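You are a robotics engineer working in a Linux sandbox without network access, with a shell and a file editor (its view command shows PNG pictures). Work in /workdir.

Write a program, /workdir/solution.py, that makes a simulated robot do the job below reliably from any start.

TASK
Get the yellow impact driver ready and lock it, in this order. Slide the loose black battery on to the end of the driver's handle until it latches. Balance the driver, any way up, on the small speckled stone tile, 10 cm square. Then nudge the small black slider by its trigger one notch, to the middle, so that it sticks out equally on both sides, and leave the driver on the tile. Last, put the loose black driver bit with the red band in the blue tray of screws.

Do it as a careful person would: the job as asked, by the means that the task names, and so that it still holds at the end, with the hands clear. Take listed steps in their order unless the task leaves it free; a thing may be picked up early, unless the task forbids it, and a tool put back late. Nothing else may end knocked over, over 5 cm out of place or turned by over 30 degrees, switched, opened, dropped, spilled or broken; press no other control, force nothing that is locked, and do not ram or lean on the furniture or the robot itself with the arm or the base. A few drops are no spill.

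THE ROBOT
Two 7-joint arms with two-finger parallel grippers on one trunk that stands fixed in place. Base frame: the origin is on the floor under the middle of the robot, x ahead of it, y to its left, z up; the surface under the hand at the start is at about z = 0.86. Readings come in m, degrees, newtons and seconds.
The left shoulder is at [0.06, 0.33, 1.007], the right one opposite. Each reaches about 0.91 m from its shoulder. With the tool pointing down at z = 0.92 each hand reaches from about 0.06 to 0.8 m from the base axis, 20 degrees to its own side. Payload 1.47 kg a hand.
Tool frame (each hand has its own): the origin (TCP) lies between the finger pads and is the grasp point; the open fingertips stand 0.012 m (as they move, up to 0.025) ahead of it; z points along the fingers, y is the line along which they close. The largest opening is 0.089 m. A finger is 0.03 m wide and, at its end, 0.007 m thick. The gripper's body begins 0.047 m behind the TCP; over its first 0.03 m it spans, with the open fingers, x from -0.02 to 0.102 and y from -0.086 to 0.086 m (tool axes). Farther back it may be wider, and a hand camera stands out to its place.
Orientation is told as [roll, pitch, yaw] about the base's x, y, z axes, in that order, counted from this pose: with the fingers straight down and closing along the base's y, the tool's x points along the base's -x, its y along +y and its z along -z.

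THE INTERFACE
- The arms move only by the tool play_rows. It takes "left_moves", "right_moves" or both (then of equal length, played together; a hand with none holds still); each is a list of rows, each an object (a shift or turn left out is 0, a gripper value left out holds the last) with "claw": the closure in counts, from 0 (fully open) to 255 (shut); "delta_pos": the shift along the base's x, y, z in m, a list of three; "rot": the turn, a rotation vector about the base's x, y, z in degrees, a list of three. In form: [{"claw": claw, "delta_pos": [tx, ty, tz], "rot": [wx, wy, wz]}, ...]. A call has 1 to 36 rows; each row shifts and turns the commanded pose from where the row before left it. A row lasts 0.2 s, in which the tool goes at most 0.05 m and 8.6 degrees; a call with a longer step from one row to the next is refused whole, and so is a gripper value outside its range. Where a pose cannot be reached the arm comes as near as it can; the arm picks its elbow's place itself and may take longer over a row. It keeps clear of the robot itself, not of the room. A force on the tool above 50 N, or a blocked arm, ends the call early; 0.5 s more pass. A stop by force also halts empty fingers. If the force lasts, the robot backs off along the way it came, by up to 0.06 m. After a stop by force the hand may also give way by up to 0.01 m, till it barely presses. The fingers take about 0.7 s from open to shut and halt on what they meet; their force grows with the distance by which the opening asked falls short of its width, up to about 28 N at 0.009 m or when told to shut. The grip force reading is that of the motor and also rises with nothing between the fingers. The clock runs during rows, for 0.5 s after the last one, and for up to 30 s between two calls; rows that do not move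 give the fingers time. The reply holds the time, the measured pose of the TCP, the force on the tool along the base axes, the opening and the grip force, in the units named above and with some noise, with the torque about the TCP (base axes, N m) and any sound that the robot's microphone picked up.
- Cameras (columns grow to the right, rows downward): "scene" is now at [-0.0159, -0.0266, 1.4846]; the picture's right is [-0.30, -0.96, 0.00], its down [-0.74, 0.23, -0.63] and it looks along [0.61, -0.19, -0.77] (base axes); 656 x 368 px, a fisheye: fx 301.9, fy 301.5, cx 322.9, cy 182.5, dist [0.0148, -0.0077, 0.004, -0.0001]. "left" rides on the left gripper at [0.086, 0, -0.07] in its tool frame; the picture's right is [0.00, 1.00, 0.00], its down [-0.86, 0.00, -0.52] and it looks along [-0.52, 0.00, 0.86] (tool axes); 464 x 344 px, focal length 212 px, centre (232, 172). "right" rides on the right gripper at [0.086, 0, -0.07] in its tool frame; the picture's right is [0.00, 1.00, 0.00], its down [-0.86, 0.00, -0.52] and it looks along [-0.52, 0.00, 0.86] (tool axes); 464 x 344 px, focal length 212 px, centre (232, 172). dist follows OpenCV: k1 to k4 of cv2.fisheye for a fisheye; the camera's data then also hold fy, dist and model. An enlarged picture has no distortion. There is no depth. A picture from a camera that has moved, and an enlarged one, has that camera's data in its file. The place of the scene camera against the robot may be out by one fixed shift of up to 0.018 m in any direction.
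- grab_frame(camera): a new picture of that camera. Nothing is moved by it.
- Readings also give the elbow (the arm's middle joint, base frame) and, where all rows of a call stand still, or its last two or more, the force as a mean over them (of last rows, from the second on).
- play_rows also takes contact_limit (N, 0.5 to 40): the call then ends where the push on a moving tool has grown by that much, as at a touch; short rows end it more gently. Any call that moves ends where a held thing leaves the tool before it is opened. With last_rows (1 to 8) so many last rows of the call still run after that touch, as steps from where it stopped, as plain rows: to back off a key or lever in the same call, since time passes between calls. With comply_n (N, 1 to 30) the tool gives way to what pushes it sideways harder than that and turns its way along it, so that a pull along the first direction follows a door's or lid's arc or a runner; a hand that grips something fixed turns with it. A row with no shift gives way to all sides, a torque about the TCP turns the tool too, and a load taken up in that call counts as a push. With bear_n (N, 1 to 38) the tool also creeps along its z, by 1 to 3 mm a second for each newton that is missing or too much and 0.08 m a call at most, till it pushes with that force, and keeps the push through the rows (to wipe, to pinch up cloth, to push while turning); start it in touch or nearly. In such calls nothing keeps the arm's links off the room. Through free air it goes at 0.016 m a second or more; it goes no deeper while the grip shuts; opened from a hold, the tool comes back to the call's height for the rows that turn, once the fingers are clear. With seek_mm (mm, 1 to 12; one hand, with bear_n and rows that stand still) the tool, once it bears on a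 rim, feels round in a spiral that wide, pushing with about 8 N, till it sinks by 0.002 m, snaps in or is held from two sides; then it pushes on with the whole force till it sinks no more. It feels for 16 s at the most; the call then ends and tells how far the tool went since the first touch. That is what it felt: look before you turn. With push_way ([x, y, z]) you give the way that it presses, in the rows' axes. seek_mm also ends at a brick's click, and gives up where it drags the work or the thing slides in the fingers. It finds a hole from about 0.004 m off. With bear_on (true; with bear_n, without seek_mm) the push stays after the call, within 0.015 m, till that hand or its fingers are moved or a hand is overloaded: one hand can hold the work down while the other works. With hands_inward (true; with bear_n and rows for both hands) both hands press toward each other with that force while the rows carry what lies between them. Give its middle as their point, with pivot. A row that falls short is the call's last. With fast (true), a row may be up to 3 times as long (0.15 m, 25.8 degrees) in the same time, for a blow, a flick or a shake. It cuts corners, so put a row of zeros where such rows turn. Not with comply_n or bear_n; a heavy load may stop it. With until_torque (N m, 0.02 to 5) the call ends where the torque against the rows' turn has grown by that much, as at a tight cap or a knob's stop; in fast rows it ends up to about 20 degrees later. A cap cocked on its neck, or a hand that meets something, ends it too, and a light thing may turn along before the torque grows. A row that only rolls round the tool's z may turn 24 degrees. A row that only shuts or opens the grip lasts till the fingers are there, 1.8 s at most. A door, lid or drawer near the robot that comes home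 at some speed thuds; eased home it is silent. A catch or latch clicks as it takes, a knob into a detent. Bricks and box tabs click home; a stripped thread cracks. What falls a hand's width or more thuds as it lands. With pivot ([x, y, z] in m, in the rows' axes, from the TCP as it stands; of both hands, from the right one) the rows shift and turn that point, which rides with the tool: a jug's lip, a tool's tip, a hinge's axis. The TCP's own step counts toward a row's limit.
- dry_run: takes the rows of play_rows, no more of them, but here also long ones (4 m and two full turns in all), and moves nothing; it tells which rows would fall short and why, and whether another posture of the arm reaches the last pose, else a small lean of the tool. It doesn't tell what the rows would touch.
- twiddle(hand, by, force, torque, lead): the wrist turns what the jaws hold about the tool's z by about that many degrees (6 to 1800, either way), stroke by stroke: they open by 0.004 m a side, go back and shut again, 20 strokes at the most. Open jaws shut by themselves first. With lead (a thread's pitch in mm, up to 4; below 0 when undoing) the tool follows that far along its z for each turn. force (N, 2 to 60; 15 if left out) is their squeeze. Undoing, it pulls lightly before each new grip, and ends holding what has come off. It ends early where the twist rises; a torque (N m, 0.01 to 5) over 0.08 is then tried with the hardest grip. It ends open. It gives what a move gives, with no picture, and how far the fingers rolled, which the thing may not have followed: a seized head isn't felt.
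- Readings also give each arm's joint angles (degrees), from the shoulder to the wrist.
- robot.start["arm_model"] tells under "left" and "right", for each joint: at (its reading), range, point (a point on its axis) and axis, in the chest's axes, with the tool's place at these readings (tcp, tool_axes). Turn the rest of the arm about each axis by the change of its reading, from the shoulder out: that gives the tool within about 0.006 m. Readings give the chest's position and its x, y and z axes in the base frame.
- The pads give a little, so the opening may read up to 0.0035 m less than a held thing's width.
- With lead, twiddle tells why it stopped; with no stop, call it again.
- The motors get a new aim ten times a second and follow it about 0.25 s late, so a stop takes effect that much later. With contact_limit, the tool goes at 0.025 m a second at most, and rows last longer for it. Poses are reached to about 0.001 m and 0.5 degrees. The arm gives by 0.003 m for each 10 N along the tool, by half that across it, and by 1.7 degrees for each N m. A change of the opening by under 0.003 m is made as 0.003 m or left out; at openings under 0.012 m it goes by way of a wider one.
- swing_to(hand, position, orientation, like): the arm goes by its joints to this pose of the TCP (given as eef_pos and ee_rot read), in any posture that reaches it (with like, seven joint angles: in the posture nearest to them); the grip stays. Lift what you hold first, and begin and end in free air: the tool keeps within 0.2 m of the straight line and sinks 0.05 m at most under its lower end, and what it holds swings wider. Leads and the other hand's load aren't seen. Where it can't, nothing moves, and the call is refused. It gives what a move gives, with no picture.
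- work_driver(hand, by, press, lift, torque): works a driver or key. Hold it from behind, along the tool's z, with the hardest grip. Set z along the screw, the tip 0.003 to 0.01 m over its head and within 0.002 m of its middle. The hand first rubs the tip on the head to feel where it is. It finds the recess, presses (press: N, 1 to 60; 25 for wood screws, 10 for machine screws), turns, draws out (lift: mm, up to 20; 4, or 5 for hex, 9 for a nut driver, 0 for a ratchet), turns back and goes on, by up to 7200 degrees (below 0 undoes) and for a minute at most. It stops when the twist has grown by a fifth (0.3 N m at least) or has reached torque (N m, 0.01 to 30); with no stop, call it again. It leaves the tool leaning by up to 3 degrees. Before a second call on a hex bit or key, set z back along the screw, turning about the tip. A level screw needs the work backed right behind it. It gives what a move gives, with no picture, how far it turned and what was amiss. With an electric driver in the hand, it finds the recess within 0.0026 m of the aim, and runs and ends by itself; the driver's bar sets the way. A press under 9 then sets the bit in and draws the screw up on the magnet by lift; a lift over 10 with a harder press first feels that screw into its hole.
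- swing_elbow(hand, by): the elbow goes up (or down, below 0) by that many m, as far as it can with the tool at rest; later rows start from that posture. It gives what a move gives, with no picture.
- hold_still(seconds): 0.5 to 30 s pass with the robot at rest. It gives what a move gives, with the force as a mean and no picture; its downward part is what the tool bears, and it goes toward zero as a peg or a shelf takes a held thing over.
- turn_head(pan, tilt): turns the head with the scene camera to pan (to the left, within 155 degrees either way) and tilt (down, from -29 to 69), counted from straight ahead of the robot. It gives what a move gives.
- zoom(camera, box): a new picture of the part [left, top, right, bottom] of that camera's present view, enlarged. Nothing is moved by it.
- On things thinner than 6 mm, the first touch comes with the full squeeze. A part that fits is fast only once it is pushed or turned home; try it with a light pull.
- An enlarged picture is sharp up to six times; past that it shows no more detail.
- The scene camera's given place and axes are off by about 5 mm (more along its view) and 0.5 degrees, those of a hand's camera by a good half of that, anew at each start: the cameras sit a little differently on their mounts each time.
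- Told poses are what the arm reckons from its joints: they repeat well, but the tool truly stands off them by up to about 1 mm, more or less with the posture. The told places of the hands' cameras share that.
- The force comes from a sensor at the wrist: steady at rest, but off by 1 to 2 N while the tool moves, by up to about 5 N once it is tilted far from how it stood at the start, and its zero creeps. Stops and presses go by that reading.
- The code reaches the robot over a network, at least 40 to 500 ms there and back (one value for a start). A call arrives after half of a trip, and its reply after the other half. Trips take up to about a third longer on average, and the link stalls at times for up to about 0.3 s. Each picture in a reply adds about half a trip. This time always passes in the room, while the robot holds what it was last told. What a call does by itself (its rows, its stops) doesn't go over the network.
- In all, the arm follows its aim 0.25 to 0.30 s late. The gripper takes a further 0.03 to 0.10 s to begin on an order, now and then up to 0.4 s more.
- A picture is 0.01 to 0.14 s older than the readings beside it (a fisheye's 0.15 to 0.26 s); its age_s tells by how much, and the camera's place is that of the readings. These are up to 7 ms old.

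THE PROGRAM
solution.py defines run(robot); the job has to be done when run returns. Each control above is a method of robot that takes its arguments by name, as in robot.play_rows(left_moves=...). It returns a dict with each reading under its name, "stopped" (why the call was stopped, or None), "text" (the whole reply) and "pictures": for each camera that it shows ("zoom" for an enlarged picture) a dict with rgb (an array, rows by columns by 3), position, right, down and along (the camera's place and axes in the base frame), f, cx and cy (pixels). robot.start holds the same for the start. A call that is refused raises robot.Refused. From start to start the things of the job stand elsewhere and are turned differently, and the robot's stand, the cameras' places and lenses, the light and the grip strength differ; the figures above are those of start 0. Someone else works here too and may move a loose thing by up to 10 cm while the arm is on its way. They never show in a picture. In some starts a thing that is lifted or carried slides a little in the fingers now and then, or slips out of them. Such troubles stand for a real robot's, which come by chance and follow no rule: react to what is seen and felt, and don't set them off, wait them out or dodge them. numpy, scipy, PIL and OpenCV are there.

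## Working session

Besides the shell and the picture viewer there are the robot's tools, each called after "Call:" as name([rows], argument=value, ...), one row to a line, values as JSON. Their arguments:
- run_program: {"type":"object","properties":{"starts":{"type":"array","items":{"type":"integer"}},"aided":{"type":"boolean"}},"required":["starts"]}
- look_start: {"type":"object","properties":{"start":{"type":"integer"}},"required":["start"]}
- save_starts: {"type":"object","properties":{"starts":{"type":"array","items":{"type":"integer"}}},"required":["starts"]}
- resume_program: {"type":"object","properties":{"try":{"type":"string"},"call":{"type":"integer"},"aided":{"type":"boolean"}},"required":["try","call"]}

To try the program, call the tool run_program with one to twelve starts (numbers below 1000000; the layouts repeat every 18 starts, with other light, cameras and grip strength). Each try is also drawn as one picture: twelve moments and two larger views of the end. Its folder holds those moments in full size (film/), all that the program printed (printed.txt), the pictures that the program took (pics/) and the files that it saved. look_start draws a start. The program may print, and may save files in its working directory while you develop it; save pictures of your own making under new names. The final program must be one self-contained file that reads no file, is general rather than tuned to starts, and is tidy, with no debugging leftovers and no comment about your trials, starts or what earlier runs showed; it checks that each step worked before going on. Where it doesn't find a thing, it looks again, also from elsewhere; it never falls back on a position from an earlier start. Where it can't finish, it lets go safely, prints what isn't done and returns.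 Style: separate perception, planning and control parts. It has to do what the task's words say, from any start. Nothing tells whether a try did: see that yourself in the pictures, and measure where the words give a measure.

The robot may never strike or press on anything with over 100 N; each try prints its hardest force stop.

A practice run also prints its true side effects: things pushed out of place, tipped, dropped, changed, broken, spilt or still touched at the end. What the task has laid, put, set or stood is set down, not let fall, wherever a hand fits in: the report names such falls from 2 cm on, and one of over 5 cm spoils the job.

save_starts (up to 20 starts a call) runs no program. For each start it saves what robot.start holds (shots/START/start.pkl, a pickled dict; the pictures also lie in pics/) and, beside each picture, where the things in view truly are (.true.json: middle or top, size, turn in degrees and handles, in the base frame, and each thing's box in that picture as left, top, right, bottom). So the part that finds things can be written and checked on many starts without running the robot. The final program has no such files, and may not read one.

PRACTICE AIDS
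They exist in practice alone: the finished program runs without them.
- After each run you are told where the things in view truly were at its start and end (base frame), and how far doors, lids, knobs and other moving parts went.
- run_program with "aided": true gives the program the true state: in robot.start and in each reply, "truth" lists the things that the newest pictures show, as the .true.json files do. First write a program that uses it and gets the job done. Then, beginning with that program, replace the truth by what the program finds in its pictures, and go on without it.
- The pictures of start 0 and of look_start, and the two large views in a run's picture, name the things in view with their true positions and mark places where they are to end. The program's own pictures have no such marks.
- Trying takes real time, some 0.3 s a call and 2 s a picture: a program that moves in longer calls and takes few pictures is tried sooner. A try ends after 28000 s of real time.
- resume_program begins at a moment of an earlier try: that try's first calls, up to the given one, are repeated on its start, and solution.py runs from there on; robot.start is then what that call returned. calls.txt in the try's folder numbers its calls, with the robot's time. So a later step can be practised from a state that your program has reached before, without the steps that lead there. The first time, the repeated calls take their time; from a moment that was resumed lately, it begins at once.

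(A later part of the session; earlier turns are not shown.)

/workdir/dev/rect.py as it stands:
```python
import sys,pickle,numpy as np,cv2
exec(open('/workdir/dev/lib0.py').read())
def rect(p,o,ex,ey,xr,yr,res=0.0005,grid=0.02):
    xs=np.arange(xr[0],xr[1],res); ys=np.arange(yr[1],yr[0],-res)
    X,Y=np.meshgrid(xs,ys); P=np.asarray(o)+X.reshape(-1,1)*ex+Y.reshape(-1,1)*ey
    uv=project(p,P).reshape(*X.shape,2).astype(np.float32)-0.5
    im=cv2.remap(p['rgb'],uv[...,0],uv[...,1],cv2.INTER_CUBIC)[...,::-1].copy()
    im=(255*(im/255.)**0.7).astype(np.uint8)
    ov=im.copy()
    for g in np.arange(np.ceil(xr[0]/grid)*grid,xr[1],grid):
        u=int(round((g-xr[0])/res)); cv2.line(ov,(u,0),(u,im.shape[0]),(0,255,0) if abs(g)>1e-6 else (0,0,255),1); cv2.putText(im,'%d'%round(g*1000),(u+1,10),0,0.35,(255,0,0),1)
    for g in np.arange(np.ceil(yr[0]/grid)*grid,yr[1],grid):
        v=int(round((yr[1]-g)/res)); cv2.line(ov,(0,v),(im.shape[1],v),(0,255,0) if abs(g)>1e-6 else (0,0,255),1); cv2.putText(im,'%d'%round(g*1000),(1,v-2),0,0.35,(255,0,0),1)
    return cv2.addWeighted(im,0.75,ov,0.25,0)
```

View /workdir/dev/t.png

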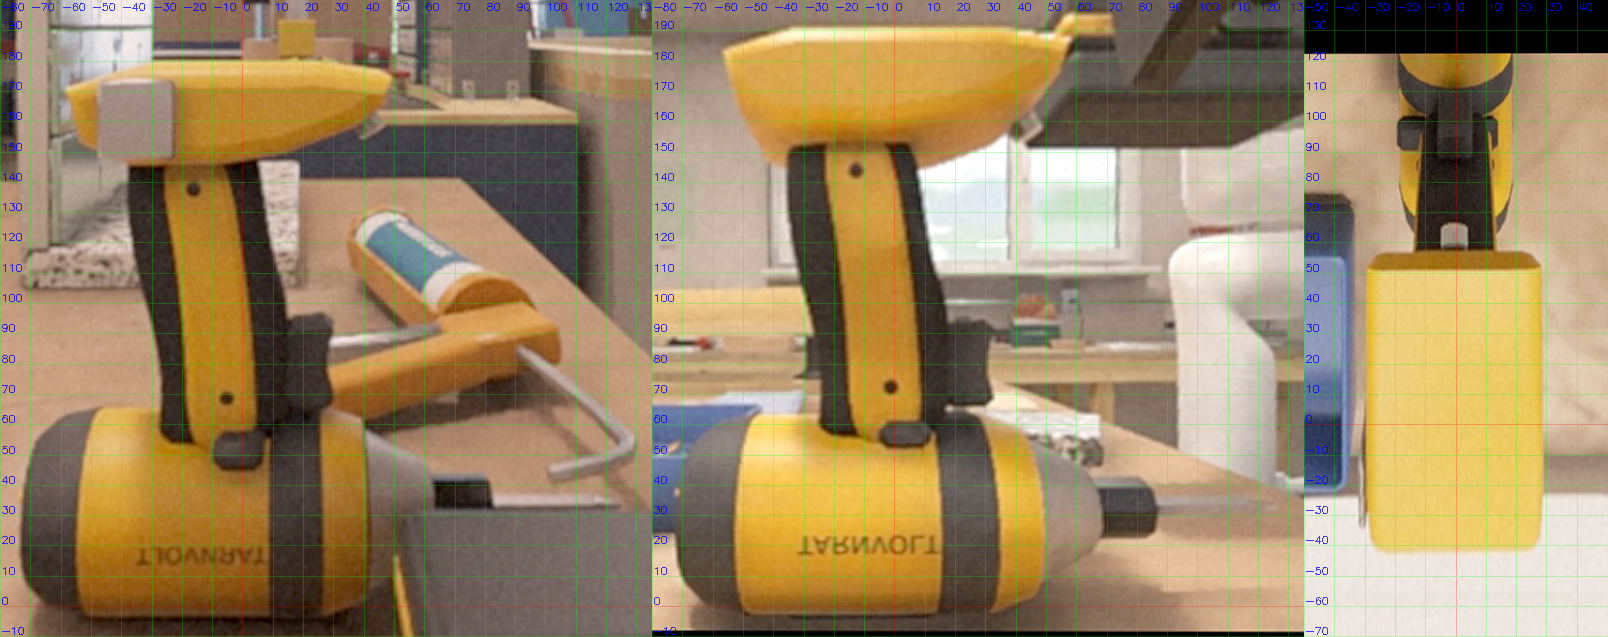

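View /workdir/dev/t2.png

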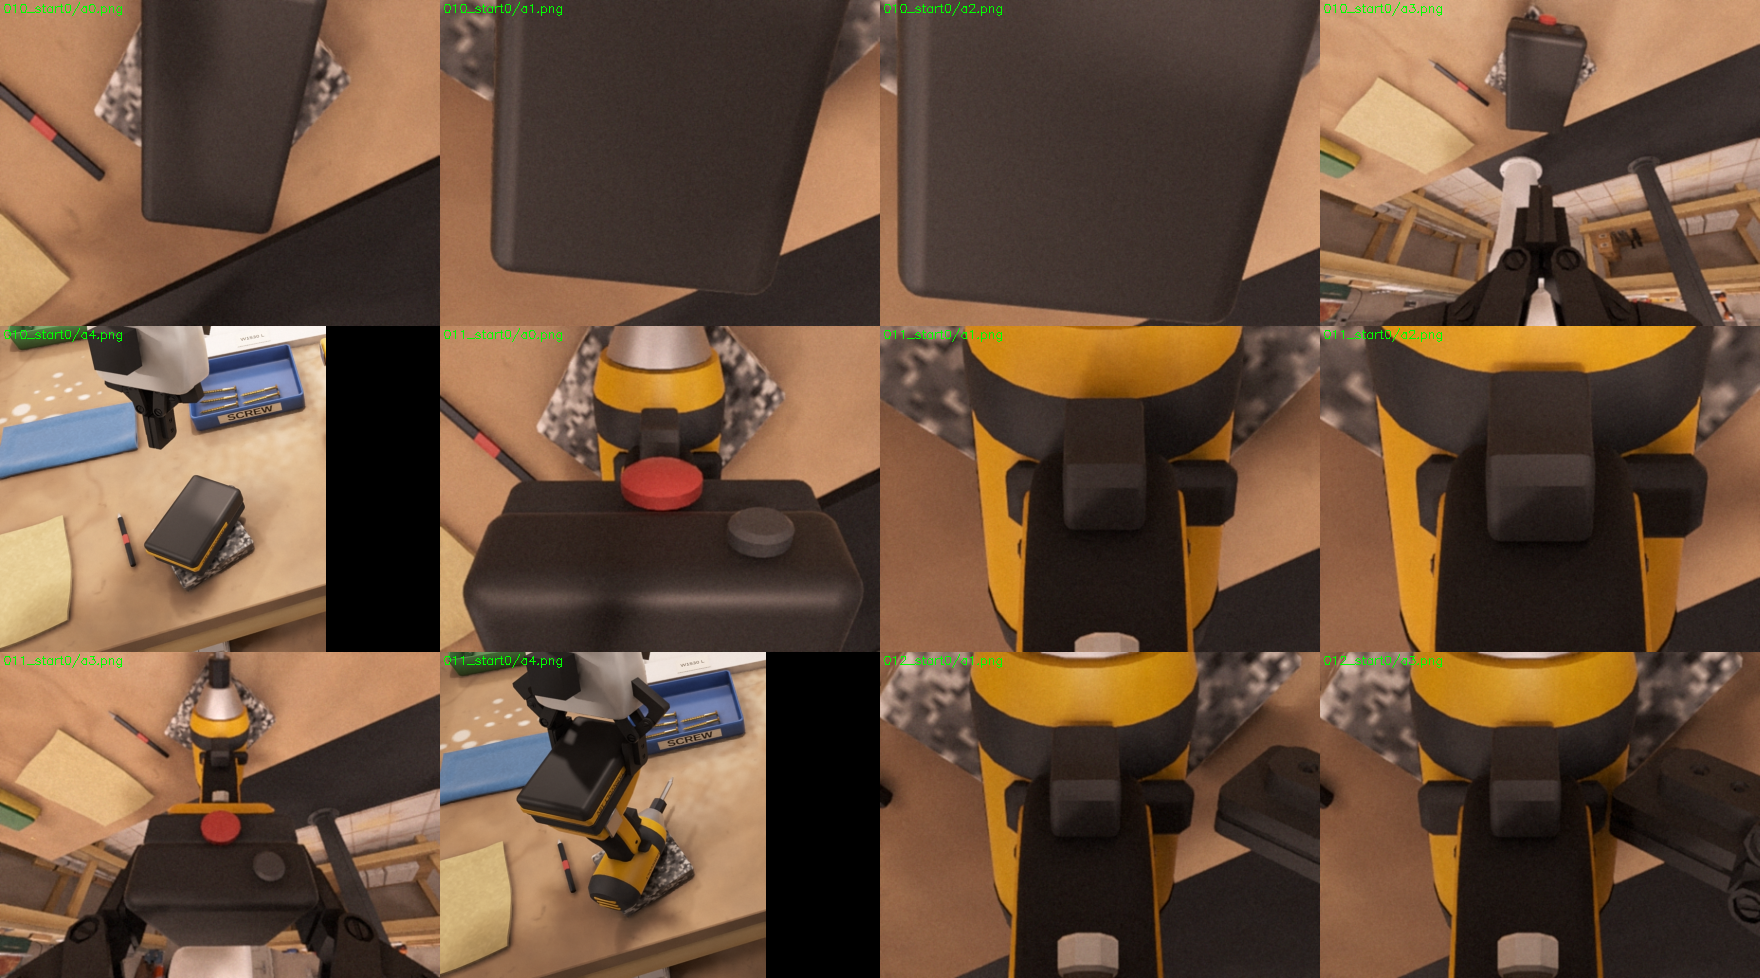

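```bash
cd /workdir; for r in 004 005 006; do echo "#### $r"; grep -vE "^a[0-9] |^ +T |^z_" runs/${r}_start0/printed.txt | sed -E 's/ML \[[^]]*\] //; s/stopped in row/stop/' | cut -c1-150 | tail -32; done; echo; tail -22 runs/009_start0/printed.txt | sed -E 's/ML \[[^]]*\] //' | cut -c1-150
```

```text
#### 004
['stopped', 'text', 'time_s', 'left_eef_pos', 'left_ee_rot', 'left_contact_force', 'left_moment', 'left_width', 'left_grasp_force', 'left_joint angles
move left [ 0.335  -0.15    1.0775] [-0.1  0.1  0. ] err 0.0007 0.1 F [-0.2, -0.5, -3.9] M [0.05, 0.02, 0.01] w 0.0739 t 29.0 None []
l [0.3456, -0.15, 1.0771] [-0.1, 0.1, 0.0] FL [0.1, -0.2, -3.9] FR [-0.3, -0.6, 1.2] 0.0739 None []
l [0.3559, -0.1497, 1.0772] [-0.1, 0.1, 0.1] FL [0.3, -0.2, -4.5] FR [-0.3, -0.6, 1.3] 0.0739 None []
l [0.3655, -0.1495, 1.0771] [-0.1, 0.1, 0.0] FL [0.1, -0.2, -4.0] FR [-0.2, -0.6, 1.2] 0.0739 None []
l [0.3758, -0.1502, 1.0772] [-0.1, 0.1, 0.1] FL [-0.3, -0.2, -4.4] FR [-0.4, -0.7, 1.3] 0.0739 None []
l [0.3856, -0.15, 1.0777] [-0.1, 0.1, 0.0] FL [-0.1, -0.4, -4.3] FR [-0.3, -0.7, 1.3] 0.0739 None []
l [0.3956, -0.1495, 1.0777] [-0.1, 0.1, 0.0] FL [0.4, -0.1, -4.3] FR [-0.5, -0.7, 1.3] 0.0739 None []
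l [0.4049, -0.1502, 1.0772] [-0.1, 0.1, 0.0] FL [-0.2, 0.1, -4.3] FR [-0.5, -0.7, 1.5] 0.0739 None []
l [0.4155, -0.1496, 1.0771] [-0.1, 0.1, 0.0] FL [-0.1, -0.3, -4.1] FR [-0.3, -0.7, 1.3] 0.0739 None []
l [0.4259, -0.1496, 1.0774] [-0.1, 0.1, 0.0] FL [0.1, -0.1, -4.4] FR [-0.5, -0.8, 1.3] 0.0739 None []
l [0.4352, -0.15, 1.0774] [-0.1, 0.1, 0.0] FL [-0.1, -0.4, -4.3] FR [-0.4, -0.6, 1.5] 0.0739 None []
l [0.4404, -0.1497, 1.0772] [-0.1, 0.1, 0.0] FL [-0.3, 0.2, -4.0] FR [-0.5, -1.0, 1.6] 0.0739 None []
l [0.4455, -0.1502, 1.0779] [-0.1, 0.1, 0.0] FL [0.0, -0.2, -4.2] FR [-0.5, -0.7, 1.6] 0.0739 None []
l [0.4504, -0.1499, 1.0778] [-0.1, 0.1, 0.0] FL [-0.2, -0.2, -4.1] FR [-0.6, -0.8, 1.9] 0.0739 None []
l [0.4551, -0.1505, 1.0784] [-0.1, 0.0, 0.0] FL [-1.4, -0.3, -3.1] FR [1.0, -0.7, 1.6] 0.0739 None []
l [0.457, -0.1507, 1.0782] [0.0, 0.4, -0.2] FL [-7.8, 1.0, -1.7] FR [3.1, -1.2, 1.4] 0.0739 None []
l [0.4594, -0.1518, 1.0786] [-0.1, 0.8, -0.4] FL [-11.7, 0.7, -0.7] FR [8.1, -1.4, 1.3] 0.0739 None []
#### 005
l [0.4607, -0.1521, 1.0786] [0.0, 0.9, -0.4] FL [-14.3, 1.9, -0.1] FR [9.8, -1.4, 1.3] 0.0739 None []
l [0.462, -0.1524, 1.0788] [0.0, 1.2, -0.5] FL [-16.1, 1.9, 0.0] FR [12.1, -1.3, 1.4] 0.0739 None []
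l [0.4741, -0.1507, 1.0781] [-0.2, 0.0, 0.0] FL [0.1, -0.2, -2.4] FR [-0.5, -2.8, 3.3] 0.0739 None []
l [0.4769, -0.1499, 1.0782] [-0.1, 0.1, 0.0] FL [-0.6, 0.2, -3.3] FR [0.7, -2.4, 3.4] 0.0739 None []
l [0.4809, -0.1501, 1.0783] [-0.1, 0.1, 0.0] FL [-0.3, 0.5, -2.9] FR [0.1, -2.1, 4.2] 0.0739 None []
l [0.4832, -0.1501, 1.0782] [-0.1, 0.1, 0.0] FL [-0.3, -0.5, -3.1] FR [-0.1, -2.1, 4.3] 0.0739 None []
l [0.4864, -0.1499, 1.0781] [-0.2, 0.0, 0.0] FL [-0.3, -0.2, -2.4] FR [0.9, -2.1, 4.5] 0.0739 None []
l [0.4887, -0.149, 1.0779] [-0.4, 0.0, 0.0] FL [-0.8, -0.5, -1.7] FR [0.9, -2.2, 4.3] 0.0739 None []
l [0.4888, -0.1489, 1.0779] [-0.4, 0.0, 0.0] FL [-0.7, -0.5, -1.2] FR [1.2, -1.9, 3.9] 0.0739 None []
l [0.4903, -0.1481, 1.0778] [-0.5, 0.1, -0.2] FL [-2.0, -1.2, 0.2] FR [2.5, -1.5, 4.0] 0.0739 None []
time_s: 54.2
left_eef_pos: [0.4903, -0.1481, 1.0778]
left_ee_rot: [-0.5, 0.1, -0.2]
left_contact_force: [-2.0, -1.2, 0.2]
left_moment: [-0.16, 0.02, -0.06]
left_width: 0.0739
left_grasp_force: 28.2
left_joint angles: [49.2, 51.8, -6.8, 20.8, 6.0, 107.3, -133.3]
left_elbow: [0.236, 0.1349, 1.1469]
right_eef_pos: [0.4804, -0.1505, 0.976]
right_ee_rot: [1.8, -70.2, 88.4]
right_contact_force: [2.5, -1.5, 4.0]
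right_moment: [-0.07, 0.61, 0.08]
right_width: 0.0499
right_grasp_force: 25.0
right_joint angles: [49.6, 6.7, -56.7, 130.8, 74.9, 84.9, 45.2]
right_elbow: [0.1339, -0.311, 1.2951]
left joints allow a turn about the tool's z of: [30.0, 0.0]
chest position: [-0.0, 0.0002, 1.007]
chest axes: [[1.0, 0.0, 0.0], [0.0, 1.0, 0.0], [0.0, 0.0, 1.0]]
head pan, tilt: [-17.2, 50.6]
#### 006
move left [ 0.335 -0.15   1.082] [0. 0. 0.] err 0.0005 0.1 F [-0.1, -0.4, -4.0] M [0.05, 0.05, 0.0] w 0.0739 t 28.9 None []
move left [ 0.41  -0.15   1.082] [0. 0. 0.] err 0.0006 0.1 F [-0.1, -0.8, -4.1] M [0.1, 0.06, 0.01] w 0.0739 t 30.0 None []
l [0.4107, -0.15, 1.0818] [0.1, 0.0, 0.0] FL [0.0, -0.3, -4.3] FR [-0.3, -0.7, 1.2] 0.0739 None []
l [0.4108, -0.1499, 1.0801] [0.1, -0.1, 0.0] FL [-0.2, -0.1, -3.7] FR [-0.4, -0.7, 1.2] 0.0739 None []
l [0.4113, -0.1501, 1.0786] [0.1, 0.0, 0.0] FL [-0.2, -0.5, -4.1] FR [-0.4, -0.8, 1.2] 0.0739 None []
l [0.4112, -0.15, 1.0789] [0.1, 0.0, 0.0] FL [-0.1, -0.4, -4.1] FR [-0.3, -0.8, 1.2] 0.0739 None []
l [0.4109, -0.1498, 1.0773] [0.1, 0.0, 0.0] FL [0.0, -0.3, -3.8] FR [-0.4, -0.7, 1.3] 0.0739 None []
l [0.4107, -0.15, 1.0765] [-0.1, -0.4, 0.0] FL [1.1, 0.0, -2.1] FR [-0.6, -0.9, 1.2] 0.0739 None []
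l [0.4107, -0.1502, 1.0764] [-0.1, -0.4, 0.0] FL [-0.1, 0.3, 1.4] FR [0.1, -0.9, 1.1] 0.0739 None []
l [0.4168, -0.1508, 1.0765] [-0.1, -0.2, -0.1] FL [-2.3, 0.4, 2.7] FR [1.8, -1.2, 1.4] 0.0739 None []
l [0.4252, -0.1501, 1.0765] [-0.1, -0.2, -0.1] FL [-2.7, 0.4, 3.1] FR [1.4, -1.0, 1.2] 0.0739 None []
l [0.4338, -0.1497, 1.0766] [-0.1, -0.2, 0.0] FL [-2.3, -0.3, 1.8] FR [2.0, -0.7, 1.4] 0.0739 None []
l [0.4412, -0.1501, 1.0765] [-0.1, -0.2, 0.0] FL [-1.0, -0.8, 1.3] FR [1.3, -2.0, 1.6] 0.0739 None []
l [0.4495, -0.1502, 1.0767] [-0.1, -0.1, 0.0] FL [-1.5, -0.1, 1.1] FR [1.3, -2.2, 1.3] 0.0739 None []
l [0.4511, -0.1501, 1.0766] [-0.1, 0.0, -0.1] FL [-1.6, -0.8, 2.8] FR [0.6, -1.9, 1.1] 0.0739 None []
l [0.4536, -0.1501, 1.0769] [-0.1, 0.0, -0.2] FL [-2.3, -0.1, 3.0] FR [1.7, -1.8, 1.3] 0.0739 None ['heard: snap']

l [0.4695, -0.1461, 1.0726] [0.1, -19.8, -0.9] FL [-1.8, -0.2, 0.1] FR [1.5, -1.9, 1.4] 0.0739 None []
l [0.4721, -0.1462, 1.0727] [0.1, -19.9, -0.9] FL [-0.4, -0.6, -0.7] FR [0.6, -1.9, 2.2] 0.0739 None []
l [0.4741, -0.146, 1.0726] [0.0, -19.9, -0.9] FL [-1.0, -0.4, -0.7] FR [1.1, -1.9, 1.5] 0.0739 None []
l [0.4764, -0.1457, 1.0727] [0.0, -19.9, -0.9] FL [-1.3, 0.1, -0.2] FR [2.9, -1.0, 1.0] 0.0739 None []
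l [0.4781, -0.1462, 1.0726] [0.0, -20.0, -0.9] FL [-1.1, -0.6, -0.5] FR [1.2, -1.3, 2.0] 0.0739 None []
   rel [0.037 0.003 0.111] yaw 179.0 179.0 tilt 0 0 drv [0.441, -0.149, 0.948]
l [0.4738, -0.1458, 1.079] [0.3, -19.9, -0.9] FL [0.3, -0.3, -4.7] FR [-0.3, -1.0, 2.0] 0.0739 None []
=== attempt 0.002 0 -0.045 1 0 0
move left [ 0.4255 -0.1473  1.078 ] [ -0.  -20.   -0.7] err 0.0014 0.2 F [0.5, 0.1, -4.0] M [-0.01, 0.05, -0.02] w 0.0739 t 101.7 None []
l [0.4257, -0.1472, 1.0725] [-0.1, -20.3, -0.8] FL [0.4, 0.1, -2.5] FR [0.7, -1.1, 1.5] 0.0739 stopped in row 4 (left hand): the force on the tool cha
l [0.4252, -0.1471, 1.0726] [0.0, -20.1, -0.8] FL [0.3, 0.1, -0.8] FR [0.8, -1.1, 2.0] 0.0739 None []
   rel [-0.015  0.002  0.111] yaw 179.0 179.0 tilt 0 0 drv [0.441, -0.149, 0.948]
l [0.4602, -0.1467, 1.0726] [0.0, -20.0, -0.7] FL [0.1, 0.0, -0.4] FR [1.2, -0.9, 1.9] 0.0739 None []
l [0.4609, -0.1474, 1.0728] [0.1, -19.9, -0.8] FL [-1.8, 0.6, 0.2] FR [2.3, -1.6, 1.4] 0.0739 None []
l [0.4632, -0.1474, 1.0727] [0.0, -19.9, -0.8] FL [-1.1, 0.0, -0.6] FR [3.6, -0.5, 1.4] 0.0739 None []
l [0.4651, -0.1478, 1.0725] [0.0, -19.9, -0.8] FL [-0.7, -0.5, -0.5] FR [2.5, -1.1, 1.9] 0.0739 None []
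l [0.4673, -0.1474, 1.0726] [0.0, -20.0, -0.8] FL [-1.2, -0.2, -0.9] FR [2.7, -0.7, 2.4] 0.0739 None []
l [0.4696, -0.147, 1.0726] [-0.1, -20.0, -0.8] FL [-1.1, -0.3, -0.4] FR [3.0, -0.1, 1.7] 0.0739 None []
l [0.4711, -0.1484, 1.0727] [0.0, -20.0, -0.8] FL [-1.4, -0.8, -0.5] FR [2.5, -0.9, 2.7] 0.0739 None ['heard: snap']
   rel [0.03  0.001 0.111] yaw 179.0 179.0 tilt 0 0 drv [0.441, -0.149, 0.948]
l [0.4708, -0.1491, 1.0731] [-0.2, -20.0, -0.8] FL [-3.4, -2.0, -1.1] FR [2.6, -0.5, 2.3] 0.0739 None []
   rel [0.03  0.    0.111] yaw 179.0 179.0 tilt 0 0 drv [0.441, -0.149, 0.948]
```

```bash
cd /workdir; python - <<'EOF'
exec(open('/workdir/dev/rect.py').read())
import json
st=pickle.load(open('shots/10/start.pkl','rb'))
print(st['arm_model']['left']['range']); print(st['arm_model']['right']['range'])
print(np.round(st['arm_model']['left']['point'],3).tolist()); print(st['left_elbow'])
for s in range(18):
    st=pickle.load(open(f'shots/{s}/start.pkl','rb')); print(s,st['left_eef_pos'],st['left_ee_rot'],st['left_joint angles'][6],st['right_eef_pos'],st['right_ee_rot'],st['right_joint angles'][6],st['chest position'])
ims=[]
for s in (10,11):
    st=pickle.load(open(f'shots/{s}/start.pkl','rb'))
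    ims.append(rect(st['pictures']['scene'],[0,0,0.86],np.array([0,-1.,0]),np.array([1.,0,0]),(-0.75,0.85),(0.1,1.0),res=0.002,grid=0.1))
cv2.imwrite('dev/t.png',np.hstack(ims))
t=json.load(open('shots/10/pics/000_scene.true.json'))
print([x for x in t['things'] if x['name'] in('yellow impact driver','driver bit')])
EOF
ls runs/013_start0/pics | head -8; cat runs/013_start0/calls.txt | head -5 | cut -c1-200
```

```text
[[-175.0, 175.0], [-116.0, 118.0], [-175.0, 175.0], [-3.0, 181.0], [-175.0, 175.0], [-95.0, 178.0], [-175.0, 175.0]]
[[-175.0, 175.0], [-116.0, 118.0], [-175.0, 175.0], [-3.0, 181.0], [-175.0, 175.0], [-95.0, 178.0], [-175.0, 175.0]]
[[0.06, 0.33, 0.0], [0.06, 0.33, 0.0], [0.013, 0.385, 0.284], [0.054, 0.355, 0.296], [0.302, 0.188, 0.48], [0.302, 0.188, 0.48], [0.364, 0.144, 0.384]]
[0.055, 0.3548, 1.3041]
0 [0.367, 0.1367, 1.2367] [0.0, 0.0, 0.0] -143.0 [0.3468, -0.1801, 1.2168] [0.0, 0.0, 0.0] -138.2 [-0.0, 0.0002, 1.007]
1 [0.3675, 0.1346, 1.1915] [0.0, 0.0, -0.1] -141.9 [0.3611, -0.1515, 1.2306] [0.0, 0.0, -0.1] -140.9 [0.0, 0.0002, 1.0071]
2 [0.3358, 0.2027, 1.1699] [0.1, 0.1, 0.1] -147.3 [0.314, -0.0656, 1.2593] [-0.1, 0.0, -0.1] -135.0 [-0.0001, -0.0, 1.0071]
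3 [0.3861, 0.0677, 1.1746] [0.0, -0.1, -0.1] -141.9 [0.325, -0.2179, 1.269] [0.1, -0.1, 0.1] -138.1 [0.0, -0.0001, 1.0069]
4 [0.306, 0.0948, 1.2601] [-0.1, 0.0, 0.0] -137.2 [0.3587, -0.1569, 1.2184] [0.0, 0.0, -0.1] -139.4 [0.0001, 0.0001, 1.0068]
5 [0.362, 0.15, 1.234] [0.0, 0.0, -0.1] -145.8 [0.3465, -0.1814, 1.2438] [0.2, -0.1, 0.1] -137.9 [0.0001, 0.0001, 1.0071]
6 [0.3707, 0.1255, 1.2398] [0.0, -0.1, -0.1] -144.6 [0.3611, -0.1514, 1.2019] [0.0, 0.0, -0.1] -139.6 [-0.0001, 0.0001, 1.0071]
7 [0.3634, 0.1462, 1.2431] [0.0, 0.0, 0.0] -143.7 [0.3591, -0.157, 1.2414] [0.1, -0.1, -0.1] -140.4 [0.0, -0.0, 1.0069]
8 [0.2991, 0.1151, 1.2698] [0.0, 0.0, 0.0] -138.3 [0.3255, -0.2173, 1.2088] [0.0, 0.0, 0.1] -136.6 [-0.0, -0.0001, 1.007]
9 [0.3724, 0.1228, 1.2364] [0.1, 0.0, 0.0] -144.6 [0.3632, -0.1458, 1.186] [0.2, -0.1, -0.1] -139.1 [-0.0, -0.0001, 1.0068]
10 [0.365, 0.1434, 1.241] [-0.1, -0.1, 0.1] -144.8 [0.3405, -0.1934, 1.2493] [0.0, 0.0, -0.1] -136.1 [-0.0001, -0.0001, 1.007]
11 [0.3917, -0.0015, 1.1467] [0.1, 0.0, 0.0] -134.9 [0.3793, -0.3359, 1.1953] [0.0, 0.0, 0.0] -141.8 [-0.0001, 0.0001, 1.007]
12 [0.309, 0.084, 1.2425] [0.0, 0.0, -0.1] -136.6 [0.3352, -0.2027, 1.2383] [0.0, 0.0, -0.1] -137.3 [-0.0001, 0.0, 1.007]
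13 [0.3011, 0.1096, 1.2608] [-0.1, 0.0, 0.0] -137.5 [0.3512, -0.1739, 1.2467] [0.0, 0.0, -0.1] -139.7 [0.0001, 0.0, 1.007]
14 [0.377, 0.1054, 1.2137] [0.0, 0.0, -0.1] -143.9 [0.3368, -0.2015, 1.2167] [-0.1, 0.0, -0.1] -139.6 [-0.0001, -0.0, 1.0069]
15 [0.3852, 0.0675, 1.1894] [0.0, 0.1, 0.2] -141.4 [0.3422, -0.1902, 1.2118] [-0.1, 0.0, 0.1] -138.3 [-0.0001, -0.0001, 1.007]
16 [0.3755, 0.109, 1.2311] [0.1, 0.0, 0.0] -144.1 [0.3192, -0.2257, 1.2247] [-0.1, 0.1, 0.0] -137.9 [0.0001, 0.0002, 1.0069]
17 [0.3616, 0.1502, 1.2483] [0.0, 0.0, -0.2] -146.0 [0.3514, -0.1727, 1.1841] [0.0, 0.0, -0.1] -138.8 [0.0002, -0.0001, 1.0072]
[{'name': 'yellow impact driver', 'centre': [0.608, -0.184, 0.948], 'size': [0.19, 0.061, 0.176], 'yaw': -81.0, 'tilt': 0, 'foot_top_z': [0.86, 1.036], 'handles': [[0.602, -0.144, 0.977]], 'box': [390, 204, 455, 262]}, {'name': 'driver bit', 'centre': [0.306, 0.264, 0.864], 'size': [0.081, 0.006, 0.007], 'yaw': -119.0, 'tilt': 0, 'foot_top_z': [0.86, 0.867], 'box': [230, 318, 257, 340]}]
000_left.json
000_left.png
000_right.json
000_right.png
000_scene.json
000_scene.png
005_right.json
005_right.png
1 1.9 s play_rows
2 7.1 s swing_to
3 7.2 s grab_frame
4 7.4 s zoom
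5 10.5 s play_rows
```

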